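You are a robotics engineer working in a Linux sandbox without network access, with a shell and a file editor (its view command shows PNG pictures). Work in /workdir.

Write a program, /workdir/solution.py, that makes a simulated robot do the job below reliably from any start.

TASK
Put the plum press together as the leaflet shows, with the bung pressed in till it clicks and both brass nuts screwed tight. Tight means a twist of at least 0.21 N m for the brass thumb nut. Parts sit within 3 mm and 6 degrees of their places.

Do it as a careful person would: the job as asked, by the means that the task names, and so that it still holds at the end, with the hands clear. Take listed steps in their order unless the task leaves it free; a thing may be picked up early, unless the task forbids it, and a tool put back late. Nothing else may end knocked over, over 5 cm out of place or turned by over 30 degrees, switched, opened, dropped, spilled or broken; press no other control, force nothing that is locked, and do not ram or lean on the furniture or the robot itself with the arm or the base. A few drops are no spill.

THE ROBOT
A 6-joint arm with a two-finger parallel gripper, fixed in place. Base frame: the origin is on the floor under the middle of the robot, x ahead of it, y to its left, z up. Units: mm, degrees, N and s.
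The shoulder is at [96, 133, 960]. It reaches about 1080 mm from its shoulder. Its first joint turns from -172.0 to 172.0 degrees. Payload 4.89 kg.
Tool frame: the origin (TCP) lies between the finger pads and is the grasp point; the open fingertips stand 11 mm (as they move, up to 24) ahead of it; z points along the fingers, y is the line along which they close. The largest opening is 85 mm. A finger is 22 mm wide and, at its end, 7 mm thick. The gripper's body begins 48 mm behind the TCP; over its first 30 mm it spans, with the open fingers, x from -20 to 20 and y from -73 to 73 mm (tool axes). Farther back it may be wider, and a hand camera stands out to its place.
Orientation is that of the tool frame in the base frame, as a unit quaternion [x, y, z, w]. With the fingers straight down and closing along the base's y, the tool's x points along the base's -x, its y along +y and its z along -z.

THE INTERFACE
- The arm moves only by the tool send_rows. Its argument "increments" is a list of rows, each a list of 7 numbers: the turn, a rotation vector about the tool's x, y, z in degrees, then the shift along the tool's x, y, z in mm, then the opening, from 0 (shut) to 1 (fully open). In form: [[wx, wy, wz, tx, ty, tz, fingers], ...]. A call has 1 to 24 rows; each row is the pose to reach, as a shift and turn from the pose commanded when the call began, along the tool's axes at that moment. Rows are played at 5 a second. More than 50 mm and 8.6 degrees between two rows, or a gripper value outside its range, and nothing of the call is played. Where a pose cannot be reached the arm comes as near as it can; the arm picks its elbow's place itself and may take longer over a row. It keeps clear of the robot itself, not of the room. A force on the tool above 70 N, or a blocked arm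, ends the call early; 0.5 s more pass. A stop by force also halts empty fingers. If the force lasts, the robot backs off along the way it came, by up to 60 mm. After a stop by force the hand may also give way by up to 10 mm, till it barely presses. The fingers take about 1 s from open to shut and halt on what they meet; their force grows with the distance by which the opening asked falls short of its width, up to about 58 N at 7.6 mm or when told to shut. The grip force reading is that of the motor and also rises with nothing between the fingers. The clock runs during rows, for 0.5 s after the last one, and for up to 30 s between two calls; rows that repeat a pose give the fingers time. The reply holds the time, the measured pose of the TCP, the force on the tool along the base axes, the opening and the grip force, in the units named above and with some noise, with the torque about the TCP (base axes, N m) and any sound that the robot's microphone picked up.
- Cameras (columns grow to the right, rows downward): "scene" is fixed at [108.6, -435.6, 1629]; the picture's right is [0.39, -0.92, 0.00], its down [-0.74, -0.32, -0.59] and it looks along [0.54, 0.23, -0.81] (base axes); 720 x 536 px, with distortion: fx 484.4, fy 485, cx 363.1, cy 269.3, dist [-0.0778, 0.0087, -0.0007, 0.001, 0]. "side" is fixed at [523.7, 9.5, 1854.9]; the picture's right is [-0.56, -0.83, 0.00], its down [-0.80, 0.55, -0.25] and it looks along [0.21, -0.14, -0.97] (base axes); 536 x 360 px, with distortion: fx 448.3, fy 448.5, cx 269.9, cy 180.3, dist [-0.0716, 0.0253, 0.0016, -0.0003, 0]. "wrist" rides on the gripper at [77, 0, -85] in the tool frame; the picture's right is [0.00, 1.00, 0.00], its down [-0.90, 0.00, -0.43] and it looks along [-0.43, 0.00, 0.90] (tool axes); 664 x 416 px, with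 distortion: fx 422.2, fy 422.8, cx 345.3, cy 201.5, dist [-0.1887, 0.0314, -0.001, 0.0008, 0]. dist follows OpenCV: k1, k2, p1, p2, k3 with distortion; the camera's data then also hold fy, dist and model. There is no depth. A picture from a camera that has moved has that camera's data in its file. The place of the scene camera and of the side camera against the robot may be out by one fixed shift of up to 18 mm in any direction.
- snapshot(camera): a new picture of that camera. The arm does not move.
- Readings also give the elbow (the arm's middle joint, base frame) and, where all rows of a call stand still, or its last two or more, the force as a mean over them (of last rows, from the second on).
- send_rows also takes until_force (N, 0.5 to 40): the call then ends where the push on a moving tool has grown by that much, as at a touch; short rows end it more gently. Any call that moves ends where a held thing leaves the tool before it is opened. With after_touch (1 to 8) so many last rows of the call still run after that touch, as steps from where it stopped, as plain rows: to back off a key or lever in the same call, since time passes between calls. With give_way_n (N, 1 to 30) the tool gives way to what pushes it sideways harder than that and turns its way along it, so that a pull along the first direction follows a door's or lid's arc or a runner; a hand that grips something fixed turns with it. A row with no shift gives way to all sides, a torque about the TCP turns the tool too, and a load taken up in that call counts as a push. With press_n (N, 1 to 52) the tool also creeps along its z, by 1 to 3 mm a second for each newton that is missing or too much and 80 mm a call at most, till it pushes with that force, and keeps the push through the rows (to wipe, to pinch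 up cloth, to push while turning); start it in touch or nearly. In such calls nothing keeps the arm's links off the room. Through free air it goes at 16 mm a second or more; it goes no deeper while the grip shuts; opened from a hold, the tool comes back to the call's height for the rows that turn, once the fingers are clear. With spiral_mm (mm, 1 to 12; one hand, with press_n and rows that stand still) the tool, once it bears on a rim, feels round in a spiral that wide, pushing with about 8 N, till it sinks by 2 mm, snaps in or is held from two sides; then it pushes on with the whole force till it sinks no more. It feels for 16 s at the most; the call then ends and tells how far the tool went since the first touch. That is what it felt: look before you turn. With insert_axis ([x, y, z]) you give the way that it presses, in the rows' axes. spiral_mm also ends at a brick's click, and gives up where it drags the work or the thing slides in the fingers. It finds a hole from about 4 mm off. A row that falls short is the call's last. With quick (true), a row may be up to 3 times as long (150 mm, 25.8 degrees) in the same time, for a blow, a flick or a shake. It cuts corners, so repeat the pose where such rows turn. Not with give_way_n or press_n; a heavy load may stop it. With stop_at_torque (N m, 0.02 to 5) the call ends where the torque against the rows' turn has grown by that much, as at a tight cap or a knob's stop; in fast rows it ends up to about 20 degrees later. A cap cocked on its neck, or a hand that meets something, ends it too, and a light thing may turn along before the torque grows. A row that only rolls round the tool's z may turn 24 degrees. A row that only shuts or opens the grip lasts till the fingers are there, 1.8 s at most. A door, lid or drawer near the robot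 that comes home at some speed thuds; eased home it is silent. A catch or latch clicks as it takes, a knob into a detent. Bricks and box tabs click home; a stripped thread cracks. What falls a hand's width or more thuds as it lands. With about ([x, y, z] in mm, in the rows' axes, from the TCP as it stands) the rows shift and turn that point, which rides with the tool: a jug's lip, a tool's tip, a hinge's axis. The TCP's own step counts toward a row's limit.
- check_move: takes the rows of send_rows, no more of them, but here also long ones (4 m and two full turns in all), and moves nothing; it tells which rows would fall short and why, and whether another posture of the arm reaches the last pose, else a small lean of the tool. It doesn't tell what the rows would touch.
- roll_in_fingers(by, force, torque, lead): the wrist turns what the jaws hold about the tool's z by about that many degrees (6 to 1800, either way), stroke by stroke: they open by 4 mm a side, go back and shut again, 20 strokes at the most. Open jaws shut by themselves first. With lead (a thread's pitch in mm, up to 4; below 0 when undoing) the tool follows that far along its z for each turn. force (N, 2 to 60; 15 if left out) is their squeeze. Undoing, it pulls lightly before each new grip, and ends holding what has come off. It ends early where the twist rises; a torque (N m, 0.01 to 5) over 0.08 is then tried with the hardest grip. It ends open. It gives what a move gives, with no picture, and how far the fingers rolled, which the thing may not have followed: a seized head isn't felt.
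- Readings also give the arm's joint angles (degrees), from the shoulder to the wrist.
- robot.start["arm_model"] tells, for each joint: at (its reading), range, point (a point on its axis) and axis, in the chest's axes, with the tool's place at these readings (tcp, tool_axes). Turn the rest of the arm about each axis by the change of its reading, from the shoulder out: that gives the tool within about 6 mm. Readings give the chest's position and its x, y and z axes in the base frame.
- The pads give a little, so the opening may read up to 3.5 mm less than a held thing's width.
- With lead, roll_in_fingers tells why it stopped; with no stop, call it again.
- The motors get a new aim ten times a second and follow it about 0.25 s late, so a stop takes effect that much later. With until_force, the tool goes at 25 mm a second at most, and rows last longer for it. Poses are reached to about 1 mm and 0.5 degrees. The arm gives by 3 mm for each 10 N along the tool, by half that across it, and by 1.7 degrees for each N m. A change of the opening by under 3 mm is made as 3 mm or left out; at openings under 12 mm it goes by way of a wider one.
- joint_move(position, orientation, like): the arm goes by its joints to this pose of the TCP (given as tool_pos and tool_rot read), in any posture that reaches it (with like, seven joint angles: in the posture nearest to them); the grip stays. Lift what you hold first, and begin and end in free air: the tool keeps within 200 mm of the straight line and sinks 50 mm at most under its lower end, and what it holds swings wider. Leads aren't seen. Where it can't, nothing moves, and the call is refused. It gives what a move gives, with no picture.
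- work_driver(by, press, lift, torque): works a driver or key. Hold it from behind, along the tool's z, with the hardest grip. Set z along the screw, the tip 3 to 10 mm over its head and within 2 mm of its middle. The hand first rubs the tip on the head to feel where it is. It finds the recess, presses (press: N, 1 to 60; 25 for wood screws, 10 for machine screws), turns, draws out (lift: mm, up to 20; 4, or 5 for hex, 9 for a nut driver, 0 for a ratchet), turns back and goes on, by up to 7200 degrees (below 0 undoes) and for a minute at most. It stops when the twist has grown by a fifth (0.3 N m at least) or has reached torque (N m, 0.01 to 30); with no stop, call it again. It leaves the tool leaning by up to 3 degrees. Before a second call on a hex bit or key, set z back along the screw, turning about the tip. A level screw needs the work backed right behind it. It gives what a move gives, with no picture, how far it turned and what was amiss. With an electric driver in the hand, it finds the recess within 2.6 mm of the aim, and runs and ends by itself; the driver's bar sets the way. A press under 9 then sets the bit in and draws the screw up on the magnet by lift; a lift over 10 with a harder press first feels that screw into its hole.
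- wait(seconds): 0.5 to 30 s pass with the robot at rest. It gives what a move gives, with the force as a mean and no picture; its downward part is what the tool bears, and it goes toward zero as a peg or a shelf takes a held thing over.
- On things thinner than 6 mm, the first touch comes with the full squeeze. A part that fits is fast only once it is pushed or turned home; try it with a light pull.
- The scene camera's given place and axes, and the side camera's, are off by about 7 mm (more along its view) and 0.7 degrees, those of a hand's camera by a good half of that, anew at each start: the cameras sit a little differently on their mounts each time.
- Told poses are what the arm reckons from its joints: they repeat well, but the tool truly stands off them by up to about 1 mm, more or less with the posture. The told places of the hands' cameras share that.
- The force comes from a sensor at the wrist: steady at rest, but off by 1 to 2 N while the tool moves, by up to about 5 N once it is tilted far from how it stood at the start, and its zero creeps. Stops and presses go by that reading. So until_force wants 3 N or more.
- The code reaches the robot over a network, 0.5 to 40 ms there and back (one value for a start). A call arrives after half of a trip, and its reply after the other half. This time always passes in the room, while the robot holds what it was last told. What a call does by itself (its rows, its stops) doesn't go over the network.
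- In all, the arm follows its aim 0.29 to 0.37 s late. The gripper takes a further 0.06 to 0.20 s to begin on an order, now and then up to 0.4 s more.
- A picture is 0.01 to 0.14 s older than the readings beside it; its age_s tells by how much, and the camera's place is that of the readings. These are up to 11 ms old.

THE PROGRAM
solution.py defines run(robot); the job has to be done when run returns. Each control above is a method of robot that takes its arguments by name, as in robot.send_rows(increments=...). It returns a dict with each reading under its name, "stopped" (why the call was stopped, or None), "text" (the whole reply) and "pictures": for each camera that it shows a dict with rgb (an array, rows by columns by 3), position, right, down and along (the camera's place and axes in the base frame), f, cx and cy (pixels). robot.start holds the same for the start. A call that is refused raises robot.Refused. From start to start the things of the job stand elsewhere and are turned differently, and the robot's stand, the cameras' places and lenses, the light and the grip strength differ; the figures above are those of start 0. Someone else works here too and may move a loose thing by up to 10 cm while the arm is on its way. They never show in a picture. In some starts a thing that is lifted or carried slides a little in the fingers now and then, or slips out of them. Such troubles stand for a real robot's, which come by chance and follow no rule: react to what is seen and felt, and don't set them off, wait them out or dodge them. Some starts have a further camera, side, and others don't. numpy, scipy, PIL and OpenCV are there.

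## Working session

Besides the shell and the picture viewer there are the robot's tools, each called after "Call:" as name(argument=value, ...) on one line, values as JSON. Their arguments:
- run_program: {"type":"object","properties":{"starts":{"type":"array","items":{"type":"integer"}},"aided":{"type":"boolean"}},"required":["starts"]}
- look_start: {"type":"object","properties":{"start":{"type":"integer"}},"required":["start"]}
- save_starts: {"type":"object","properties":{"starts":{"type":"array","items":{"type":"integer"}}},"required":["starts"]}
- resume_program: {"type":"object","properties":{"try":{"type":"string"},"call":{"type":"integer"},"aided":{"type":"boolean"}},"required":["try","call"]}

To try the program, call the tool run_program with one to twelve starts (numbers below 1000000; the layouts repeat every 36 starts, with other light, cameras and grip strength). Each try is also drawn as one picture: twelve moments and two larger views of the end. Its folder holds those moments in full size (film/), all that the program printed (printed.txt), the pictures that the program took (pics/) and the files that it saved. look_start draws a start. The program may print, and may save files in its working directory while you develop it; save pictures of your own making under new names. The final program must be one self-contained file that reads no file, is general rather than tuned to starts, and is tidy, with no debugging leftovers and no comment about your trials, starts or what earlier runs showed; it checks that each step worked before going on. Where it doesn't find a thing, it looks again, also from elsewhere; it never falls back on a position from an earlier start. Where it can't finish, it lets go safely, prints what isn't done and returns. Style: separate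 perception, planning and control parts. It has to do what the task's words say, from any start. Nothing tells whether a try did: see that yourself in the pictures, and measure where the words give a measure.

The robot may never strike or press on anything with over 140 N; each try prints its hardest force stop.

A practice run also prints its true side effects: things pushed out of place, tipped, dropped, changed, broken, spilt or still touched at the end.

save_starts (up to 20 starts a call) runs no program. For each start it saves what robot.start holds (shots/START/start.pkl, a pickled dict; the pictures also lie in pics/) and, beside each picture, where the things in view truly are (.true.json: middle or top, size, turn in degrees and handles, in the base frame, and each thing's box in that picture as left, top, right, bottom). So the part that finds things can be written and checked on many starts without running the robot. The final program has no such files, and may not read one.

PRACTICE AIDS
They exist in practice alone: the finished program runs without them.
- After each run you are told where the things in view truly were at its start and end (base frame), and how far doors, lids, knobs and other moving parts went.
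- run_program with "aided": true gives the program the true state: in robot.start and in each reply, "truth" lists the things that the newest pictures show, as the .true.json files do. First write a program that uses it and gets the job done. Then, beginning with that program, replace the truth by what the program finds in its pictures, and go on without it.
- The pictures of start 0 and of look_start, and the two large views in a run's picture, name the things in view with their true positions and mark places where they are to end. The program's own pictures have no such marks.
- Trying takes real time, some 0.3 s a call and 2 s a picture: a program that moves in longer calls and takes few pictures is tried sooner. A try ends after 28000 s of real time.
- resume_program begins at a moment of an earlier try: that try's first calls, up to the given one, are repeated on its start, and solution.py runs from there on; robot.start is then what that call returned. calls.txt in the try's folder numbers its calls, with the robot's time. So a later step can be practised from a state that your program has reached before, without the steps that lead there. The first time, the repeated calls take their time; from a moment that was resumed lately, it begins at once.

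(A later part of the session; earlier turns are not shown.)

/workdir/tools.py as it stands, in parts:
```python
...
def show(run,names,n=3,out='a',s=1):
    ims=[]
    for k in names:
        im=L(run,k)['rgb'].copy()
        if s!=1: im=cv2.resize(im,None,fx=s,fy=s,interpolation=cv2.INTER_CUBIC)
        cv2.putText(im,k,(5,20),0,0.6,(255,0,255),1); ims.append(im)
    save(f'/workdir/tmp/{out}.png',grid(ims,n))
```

```bash
cd /workdir; cat > base.py <<'EOF'
import numpy as np, cv2, pickle
from scipy.spatial.transform import Rotation as Rot
np.set_printoptions(precision=2,suppress=True,linewidth=160)
def unit(v):
    v=np.asarray(v,float); return v/np.linalg.norm(v)
def down(yaw):
    """tool straight down, its x (the camera's side) pointing to yaw"""
    a=np.radians(yaw); x=np.array([np.cos(a),np.sin(a),0]); z=np.array([0,0,-1.])
    return np.column_stack([x,np.cross(z,x),z])
def rot(axis,deg): return Rot.from_rotvec(unit(axis)*np.radians(deg)).as_matrix()
CAM=np.array([77,0,-85.]); CAMA=unit([-0.43,0,0.90])
def cam_pose(target,yaw,pitch,dist):
    """camera looks at target, heading yaw, pitch below the horizontal"""
    R=down(yaw+180)
    cur=np.degrees(np.arcsin(-(R@CAMA)[2]))
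    h=np.array([np.cos(np.radians(yaw)),np.sin(np.radians(yaw)),0])
    ax=np.cross([0,0,1],h)
    R=rot(ax,pitch-cur)@R
    c=np.asarray(target,float)-dist*(R@CAMA)
    return c-R@CAM,R
def ik(p,R):
    z=R[:,2]; W=p-242*z-np.array([60,0,960.])
    r=np.hypot(W[0],W[1]); q1=np.arctan2(W[1],W[0])-np.arcsin(134/r)
    f=np.array([np.cos(q1),np.sin(q1),0]); l=np.array([-f[1],f[0],0])
    a=unit(np.cross(l,z)); P=W+100*a
    d=np.hypot(P@f,P[2])
    q6=np.degrees(np.arctan2(np.cross(a,R[:,0])@z,a@R[:,0]))
    return d,np.degrees(q1),q6
class Arm:
    def __init__(s,robot):
        s.r=robot; s.last=robot.start; s.sync(); s.g=min(1,s.last['gripper_width']/85.); s.n=0
    def sync(s):
        s.p=np.array(s.last['tool_pos'],float); s.R=Rot.from_quat(s.last['tool_rot']).as_matrix()
    def rows(s,poses,**kw):
        rows=[]
        for p,R,g in poses:
            rows.append([float(v) for v in list(np.degrees(Rot.from_matrix(s.R.T@R).as_rotvec()))+list(s.R.T@(p-s.p))+[g]])
        s.last=s.r.send_rows(increments=rows,**kw)
        s.g=poses[-1][2]
        if s.last['stopped']: print('STOP',s.last['stopped'])
        s.sync()
        return s.last
    def move(s,p=None,R=None,g=None,step=45,astep=8,**kw):
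        p=s.p if p is None else np.asarray(p,float); R=s.R if R is None else R; g=s.g if g is None else g
        rv=Rot.from_matrix(R@s.R.T).as_rotvec()
        n=max(1,int(np.ceil(max(np.linalg.norm(p-s.p)/step,np.degrees(np.linalg.norm(rv))/astep))))
        p0,R0=s.p,s.R
        poses=[(p0+(p-p0)*k/n,Rot.from_rotvec(rv*k/n).as_matrix()@R0,g) for k in range(1,n+1)]
        for i in range(0,n,24):
            s.rows(poses[i:i+24],**kw)
            if s.last['stopped']: break
        return s.last
    def wait(s,t=0.5):
        s.last=s.r.wait(seconds=t); s.sync(); return s.last
    def grip(s,w):
        return s.rows([(s.p,s.R,w/85.)]*2)
    def snap(s,name,cam='wrist'):
        r=s.r.snapshot(camera=cam); c=r['pictures'][cam]
        c=dict(c); c['tool_pos']=s.last['tool_pos']; c['tool_rot']=s.last['tool_rot']; c['truth']=r.get('truth'); c['width']=s.last['gripper_width']; c['joints']=s.last['joint angles']
        pickle.dump(c,open(f'{name}.pkl','wb'))
        return c
    def view(a,name,t,yaw,pitch,d,safe=980):
        p,R=cam_pose(t,yaw,pitch,d)
        if ik(p,R)[0]>810: print(name,'too far',ik(p,R)); return
        if np.linalg.norm((p-a.p)[:2])>120 and min(p[2],a.p[2])<safe-20:
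            a.move(np.array([a.p[0],a.p[1],max(safe,a.p[2])])); a.move(np.array([p[0],p[1],max(safe,p[2])]),R)
        r=a.move(p,R); e1=a.p-p; a.wait(); e2=a.p-p; c=a.snap(name)
        print(name,np.round(p),e1,e2,np.degrees(Rot.from_matrix(a.R@R.T).as_rotvec()),np.array(ik(p,R)),np.array(r['joint angles'])[[0,6]], a.R.T@(c['position']-a.p))
EOF
cat > exp3.py <<'EOF'
def run(robot):
    a=Arm(robot); view=a.view
    pan=[707.8,-194.6,765]
    view('pan0',pan,-40,90,280)
    for k in range(8):
        a.move(a.p+[0.25,0,0]); print(a.p,a.last['force'])
    for k in range(4):
        a.move(a.p+[0,-0.25,0.25]); print(a.p,a.last['force'])
    for w in (60,40,20,8,0,85):
        a.grip(w); a.wait(); a.snap(f'f{w}'); print(w,a.last['gripper_width'],a.last['gripper_force'])
    view('pan1',pan,-40,90,200)
    view('pan2',pan,-40,64.6,230)
    view('pan3',[707.8,-194.6,800],-40,40,260)
    view('pan4',pan,50,64.6,290)
    view('pan7',pan,100,64.6,290)
    view('pan8',pan,10,50,290)
    view('pan9',pan,-85,50,290)
    view('pan5',pan,-130,64.6,290)
    view('pan10',pan,-170,64.6,290)
    view('pan6',[707.8,-194.6,860],-40,30,220)
    view('post0',[707.8-90*.643,-194.6-90*.766,885],-40,30,150)
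    view('post1',[707.8-90*.643,-194.6-90*.766,885],-70,55,150)
    sp=[707.8-97*.766,-194.6+97*.643,765]
    view('spout0',sp,-40,64.6,150)
    view('spout1',sp,-40,90,150)
    view('slot0',[707.8,-194.6,765],-40,90,140)
    view('stave0',[870,-52,810],-40,64.6,260)
    view('stave1',[812,33,810],-40,45,190)
    view('stave2',[812,33,810],20,50,170)
    view('stave3',[794,12,810],-40,90,150)
    view('hoop0',[1055,18,763],0,40,200)
    view('hoop1',[1055,18,763],20,30,170)
    view('hoop2',[1055,18,763],-25,35,230)
    view('hoop3',[1055,18,763],0,50,300)
    view('piston0',[922,134,797],-40,45,190)
    view('piston1',[922,134,797],-10,64,200)
    view('piston2',[922,134,797],-10,30,190)
    view('yoke0',[544,-431,812],-45,64.6,240)
    view('yoke1',[544,-431,812],-45,30,200)
    view('yoke2',[544,-431,812],-45,90,220)
    view('yoke3',[544,-431,812],-110,40,240)
    view('yoke4',[544,-431,850],-75,45,150)
    view('handle0',[528,-375,764],-45,64.6,190)
    view('handle1',[528,-375,764],-45,40,170)
    view('handle2',[528,-375,764],-100,50,190)
    view('nut0',[457,-279,764],-45,64.6,140)
    view('nut1',[457,-279,764],-45,40,160)
    view('nut2',[457,-279,764],-45,90,140)
    view('bung0',[335,-405,748],-45,64.6,140)
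    view('bung1',[335,-405,748],-135,64.6,140)
    view('bung2',[335,-405,748],-135,90,140)
    view('bung3',[335,-405,748],-90,45,150)
EOF
cat base.py exp3.py > solution.py
```

```text
(no output)
```

Call:
run_program(starts=[0])

```text
start 0: the program ran to its end; ended at 177 s after 172 calls; force stops 0; side effects: none; picture: runs/006_start0/film.png
truly, at the start (base frame, mm): plum press pan middle [694.0, -183.0, 823.0], turned -130.0 degrees; press stave middle [812.0, 33.0, 786.0], turned -130.0 degrees; press stave middle [776.0, -9.0, 786.0], turned -130.0 degrees; press stave middle [850.0, 1.0, 786.0], turned -130.0 degrees; press stave middle [814.0, -42.0, 786.0], turned -130.0 degrees; press stave middle [888.0, -32.0, 786.0], turned -130.0 degrees; press stave middle [853.0, -74.0, 786.0], turned -130.0 degrees; press stave middle [926.0, -64.0, 786.0], turned -130.0 degrees; press stave middle [891.0, -106.0, 786.0], turned -130.0 degrees; press stave middle [965.0, -96.0, 786.0], turned -130.0 degrees; press stave middle [929.0, -138.0, 786.0], turned -130.0 degrees; press hoop middle [1055.0, 18.0, 763.0], turned -148.0 degrees; press piston middle [922.0, 134.0, 797.0], turned -47.0 degrees; press yoke middle [544.0, -431.0, 812.0], turned -135.0 degrees; press handle middle [528.0, -375.0, 764.0], turned 44.0 degrees; brass thumb nut middle [457.0, -279.0, 764.0], turned 130.0 degrees
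truly, at the end (base frame, mm): plum press pan middle [694.0, -183.0, 823.0], turned -130.0 degrees; press stave middle [812.0, 33.0, 786.0], turned -130.0 degrees; press stave middle [776.0, -9.0, 786.0], turned -130.0 degrees; press stave middle [850.0, 1.0, 786.0], turned -130.0 degrees; press stave middle [814.0, -42.0, 786.0], turned -130.0 degrees; press stave middle [888.0, -32.0, 786.0], turned -130.0 degrees; press stave middle [853.0, -74.0, 786.0], turned -130.0 degrees; press stave middle [926.0, -64.0, 786.0], turned -130.0 degrees; press stave middle [891.0, -106.0, 786.0], turned -130.0 degrees; press stave middle [965.0, -96.0, 786.0], turned -130.0 degrees; press stave middle [929.0, -138.0, 786.0], turned -130.0 degrees; press hoop middle [1055.0, 18.0, 763.0], turned -148.0 degrees; press piston middle [922.0, 134.0, 797.0], turned -47.0 degrees; press yoke middle [544.0, -431.0, 812.0], turned -135.0 degrees; press handle middle [528.0, -375.0, 764.0], turned 44.0 degrees; brass thumb nut middle [457.0, -279.0, 764.0], turned 130.0 degrees
  5.36  43.68] [ 5.4 43.6] [ 76.69   0.72 -84.6 ]
piston1 [912. 136. 892.] [-0.26  0.07 -0.18] [-0.16  0.07 -0.28] [ 0.04 -0.   -0.44] [770.38   0.14  10.14] [ 0.1 10.4] [ 76.38   0.5  -84.81]
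piston2 [870. 143. 865.] [-0.24 -0.3   0.71] [ 0.16 -0.4   0.71] [0.28 0.11 0.23] [601.23   2.78  10.6 ] [ 2.6 10.4] [ 76.49   0.55 -84.26]
yoke0 [ 526. -413.  944.] [-0.61  0.31 -0.22] [-0.71  0.31  0.18] [-0.1  -0.1  -0.03] [555.92 -53.98  -8.98] [-54.  -9.] [ 76.72   0.88 -84.5 ]
yoke1 [ 500. -387.  885.] [ 0.47  0.13 -0.09] [ 0.57 -0.17 -0.09] [-0.08  0.29  0.38] [353.39 -57.55 -10.4 ] [-57.5 -10.8] [ 76.58   0.75 -84.48]
yoke2 [ 567. -454.  922.] [-0.02 -0.38 -0.31] [-0.12 -0.48 -0.21] [ 0.16 -0.33 -0.06] [718.75 -52.09  -6.4 ] [-52.2  -6.6] [ 76.97   1.06 -84.54]
yoke3 [ 571. -357.  921.] [0.23 0.17 0.22] [0.33 0.07 0.12] [-0.1  -0.05 -0.32] [518.81 -38.55  69.77] [-38.5  70.1] [ 77.63  -0.19 -84.7 ]
yoke4 [ 543. -426.  902.] [-0.17 -0.37  0.02] [-0.17 -0.27 -0.18] [-0.01  0.1   0.48] [487.66 -50.41  23.34] [-50.5  22.8] [ 77.15   0.8  -84.94]
handle0 [ 525. -372.  850.] [0.32 0.48 0.55] [0.22 0.28 0.65] [ 0.2   0.03 -0.65] [498.33 -51.66  -6.66] [-51.6  -6.2] [ 76.9    0.95 -84.7 ]
handle1 [ 510. -357.  828.] [-0.16  0.36 -0.09] [-0.06 -0.04 -0.59] [0.   0.12 0.25] [368.06 -53.42  -7.67] [-53.4  -7.9] [ 76.67   0.82 -84.7 ]
handle2 [ 533. -349.  846.] [-0.37  0.66  0.23] [-0.07  0.26  0.43] [-0.14 -0.02  0.1 ] [460.51 -44.7   54.43] [-44.6  54.5] [ 77.45   0.5  -84.76]
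nut0 [ 469. -291.  805.] [ 0.06 -0.16  0.02] [ 0.16 -0.16  0.02] [-0.2  -0.05 -0.03] [393.95 -50.91  -5.91] [-50.9  -5.9] [ 76.8    0.87 -84.66]
nut1 [ 445. -267.  821.] [-0.88  0.28  0.14] [-0.88  0.08  0.04] [ 0.34 -0.2  -0.17] [256.97 -53.2   -7.47] [-53.4  -7.5] [ 76.77   0.9  -84.7 ]
nut2 [ 480. -302.  794.] [ 0.28  0.32 -0.31] [0.38 0.32 0.09] [-0.08  0.25  0.08] [524.63 -49.74  -4.28] [-49.6  -4. ] [ 76.82   0.73 -84.47]
bung0 [ 347. -417.  789.] [-0.64 -0.06  0.12] [-0.64  0.24  0.12] [ 0.1   0.07 -0.03] [395.05 -70.79 -25.79] [-70.8 -25.8] [ 76.96   1.05 -84.46]
bung1 [ 323. -417.  789.] [ 0.34 -0.16 -0.18] [ 0.34 -0.16 -0.18] [ 0.07  0.29 -0.08] [381.28 -73.57  61.43] [-73.4  61.8] [ 77.83   0.29 -84.73]
bung2 [ 312. -428.  778.] [-0.18 -0.18  0.59] [-0.08  0.02  0.49] [-0.25 -0.2   0.01] [425.03 -85.05  47.03] [-85.2  46.8] [ 77.76  -0.3  -84.34]
bung3 [ 335. -400.  800.] [0.   0.36 0.02] [0.   0.36 0.02] [ 0.08  0.13 -0.19] [306.62 -67.8   21.05] [-67.7  21.2] [ 77.36   0.64 -84.77]
```

```bash
cd /workdir; head -42 runs/006_start0/printed.txt; python3 -c "
from tools import *
show(6,['f60','f20','f0','post0','post1','slot0','hoop0','hoop1','hoop2'])
show(6,['piston2','yoke1','yoke4','handle1','nut1','nut2','bung0','bung1','bung2'],3,'b')"
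```

```text
pan0 [ 733. -216.  935.] [-0.05 -0.19  0.49] [ 0.05 -0.19  0.69] [-0.02  0.03  0.2 ] [741.1  -30.18   8.88] [-30.2   8.7] [ 76.68   0.85 -84.71]
[ 733.  -215.9  935.8] [-0.3, 0.4, 0.7]
[ 733.  -215.9  935.8] [-0.2, 0.6, 1.0]
[ 734.6 -216.5  936. ] [-0.2, 0.6, 0.8]
[ 734.5 -216.5  935.9] [-0.3, 0.7, 0.6]
[ 734.5 -216.5  935.9] [-0.5, 0.6, 0.6]
[ 735.4 -215.9  935.7] [-0.4, 0.5, 0.5]
[ 735.3 -215.9  935.7] [-0.1, 0.6, 0.6]
[ 735.3 -215.9  935.7] [-0.4, 0.3, 0.7]
[ 735.3 -215.9  935.7] [-0.1, 0.3, 0.8]
[ 735.7 -216.5  936.6] [-0.6, 0.5, 0.7]
[ 735.8 -216.4  936.7] [-0.4, 0.8, 0.7]
[ 735.8 -216.4  936.7] [-0.5, 0.5, 0.4]
60 60.5 0.1
40 40.3 0.1
20 20.4 0.0
8 8.9 0.1
0 0.0 46.2
85 85.2 0.0
pan1 [ 733. -216.  855.] [-0.55 -0.69 -0.01] [-0.55 -0.49  0.39] [-0.06 -0.08  0.19] [719.63 -30.18   8.88] [-30.2   8.6] [ 76.61   0.93 -84.7 ]
pan2 [ 691. -181.  888.] [-0.35 -0.35 -0.08] [-0.25 -0.25 -0.08] [-0.16  0.04  0.12] [569.02 -27.76  12.24] [-27.8  12.1] [ 76.67   0.97 -84.51]
pan3 [ 636. -134.  922.] [0.72 0.15 0.56] [ 0.92 -0.15  0.46] [ 0.23  0.28 -0.32] [418.95 -23.38  15.2 ] [-23.3  15.5] [ 77.02   0.92 -84.42]
pan4 [ 677. -231.  942.] [ 0.09  0.36 -0.38] [ 0.09  0.56 -0.28] [ 0.   -0.14  0.31] [589.6 -32.2 -82.2] [-32.3 -82.6] [ 76.34  -0.17 -84.93]
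pan7 [ 716. -241.  942.] [ 0.14 -0.53  0.32] [ 0.04 -0.43  0.22] [ 0.12  0.19 -0.02] [ 627.06  -31.22 -131.22] [ -31.3 -131.3] [ 76.31  -0.75 -84.62]
pan8 [ 619. -210.  924.] [ 0.24  0.54 -0.18] [ 0.34  0.64 -0.28] [-0.31 -0.21 -0.09] [467.13 -38.08 -47.17] [-38.  -46.8] [ 76.04   0.36 -84.43]
pan9 [ 700. -104.  924.] [ 0.8  -0.08  0.02] [ 0.7  -0.08  0.32] [ 0.15 -0.    0.07] [555.52 -16.14  68.24] [-16.2  68.2] [ 77.2    0.67 -84.61]
pan5 [ 738. -158.  942.] [-0.59  0.04 -0.68] [-0.49  0.14 -0.68] [-0.15  0.19  0.16] [624.73 -24.26 105.74] [-24.2 105.8] [ 77.72   0.07 -84.74]
pan10 [ 755. -186.  942.] [ 0.23 -0.26  0.22] [ 0.23 -0.06  0.32] [-0.22 -0.23  0.1 ] [646.03 -25.78 144.22] [-25.8 144.3] [ 77.71  -0.39 -84.47]
pan6 [ 647. -144.  943.] [-0.23  0.66 -0.09] [-0.23  0.56  0.11] [ 0.11 -0.02 -0.25] [404.03 -22.62  14.47] [-22.6  14.8] [ 76.7    1.03 -84.51]
post0 [ 636. -252.  933.] [-0.3  -0.74 -0.09] [-0.3  -0.64 -0.09] [ 0.23 -0.14  0.07] [414.48 -34.76   4.33] [-35.    4.2] [ 76.73   0.81 -84.46]
post1 [ 651. -267.  937.] [ 0.54  1.2  -0.09] [0.64 1.2  0.01] [-0.14  0.31 -0.18] [546.67 -34.14  35.49] [-33.9  35.9] [ 77.11   0.55 -84.57]
spout0 [ 643. -140.  815.] [-1.14  0.34 -0.42] [-1.14  0.64 -0.22] [ 0.24  0.14 -0.24] [494.75 -26.45  13.55] [-26.5  13.7] [ 76.59   0.94 -84.56]
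spout1 [ 659. -153.  805.] [-0.15 -0.87  0.29] [-0.05 -0.67 -0.01] [-0.19  0.12 -0.13] [619.34 -28.82  10.11] [-28.8  10.3] [ 76.7    0.68 -84.51]
slot0 [ 733. -216.  795.] [ 0.05  0.61 -0.81] [-0.05  0.61  0.09] [-0.19  0.12 -0.13] [709.04 -30.18   8.88] [-30.1   9.1] [ 76.81   0.76 -84.57]
stave0 [843. -30. 960.] [ 0.4  -0.62  0.62] [ 0.3  -0.62  0.62] [ 0.06 -0.04  0.23] [715.05 -12.03  27.97] [-12.1  27.8] [ 76.77   0.79 -84.6 ]
stave1 [786.  54. 890.] [-0.09  0.41 -0.66] [ 0.01  0.21 -0.46] [-0.18 -0.22 -0.25] [578.35  -2.4   35.99] [-2.3 36.2] [ 76.48   0.9  -84.72]
stave2 [799.  28. 877.] [ 0.57  0.41 -0.35] [ 0.57  0.51 -0.25] [ 0.35 -0.06  0.24] [586.22 -10.67 -29.87] [-10.8 -30. ] [ 75.91   0.34 -84.73]
stave3 [819.  -9. 850.] [-0.05 -0.49 -0.01] [ 0.05 -0.49  0.19] [-0.29  0.16 -0.1 ] [754.61 -14.34  23.44] [-14.3  23.8] [ 76.92   0.93 -84.88]
hoop0 [1007.   18.  846.] [ 1.42  0.4  -0.57] [ 1.12  0.1  -0.27] [-0.2  -0.02 -0.16] [748.07  -7.88  -7.18] [-7.8 -7.1] [ 76.14   0.25 -84.23]
hoop1 [1022.    6.  821.] [ 0.79 -0.31 -0.09] [ 0.69 -0.31 -0.09] [-0.03 -0.53  0.22] [736.64 -12.07 -27.32] [-12.1 -27.6] [ 76.11   0.29 -84.32]
hoop2 [983.  52. 859.] [ 0.1  -0.02  0.71] [ 0.2  -0.02  0.41] [-0.08  0.04 -0.11] [724.45  -2.26  20.05] [-2.2 20.2] [ 76.67   0.64 -84.54]
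hoop3 [958.  18. 930.] [-0.55  0.2  -0.24] [-0.55  0.2   0.06] [0.34 0.21 0.04] [751.73  -7.97  -7.72] [-8.1 -7.8] [ 76.33   0.54 -84.18]
```

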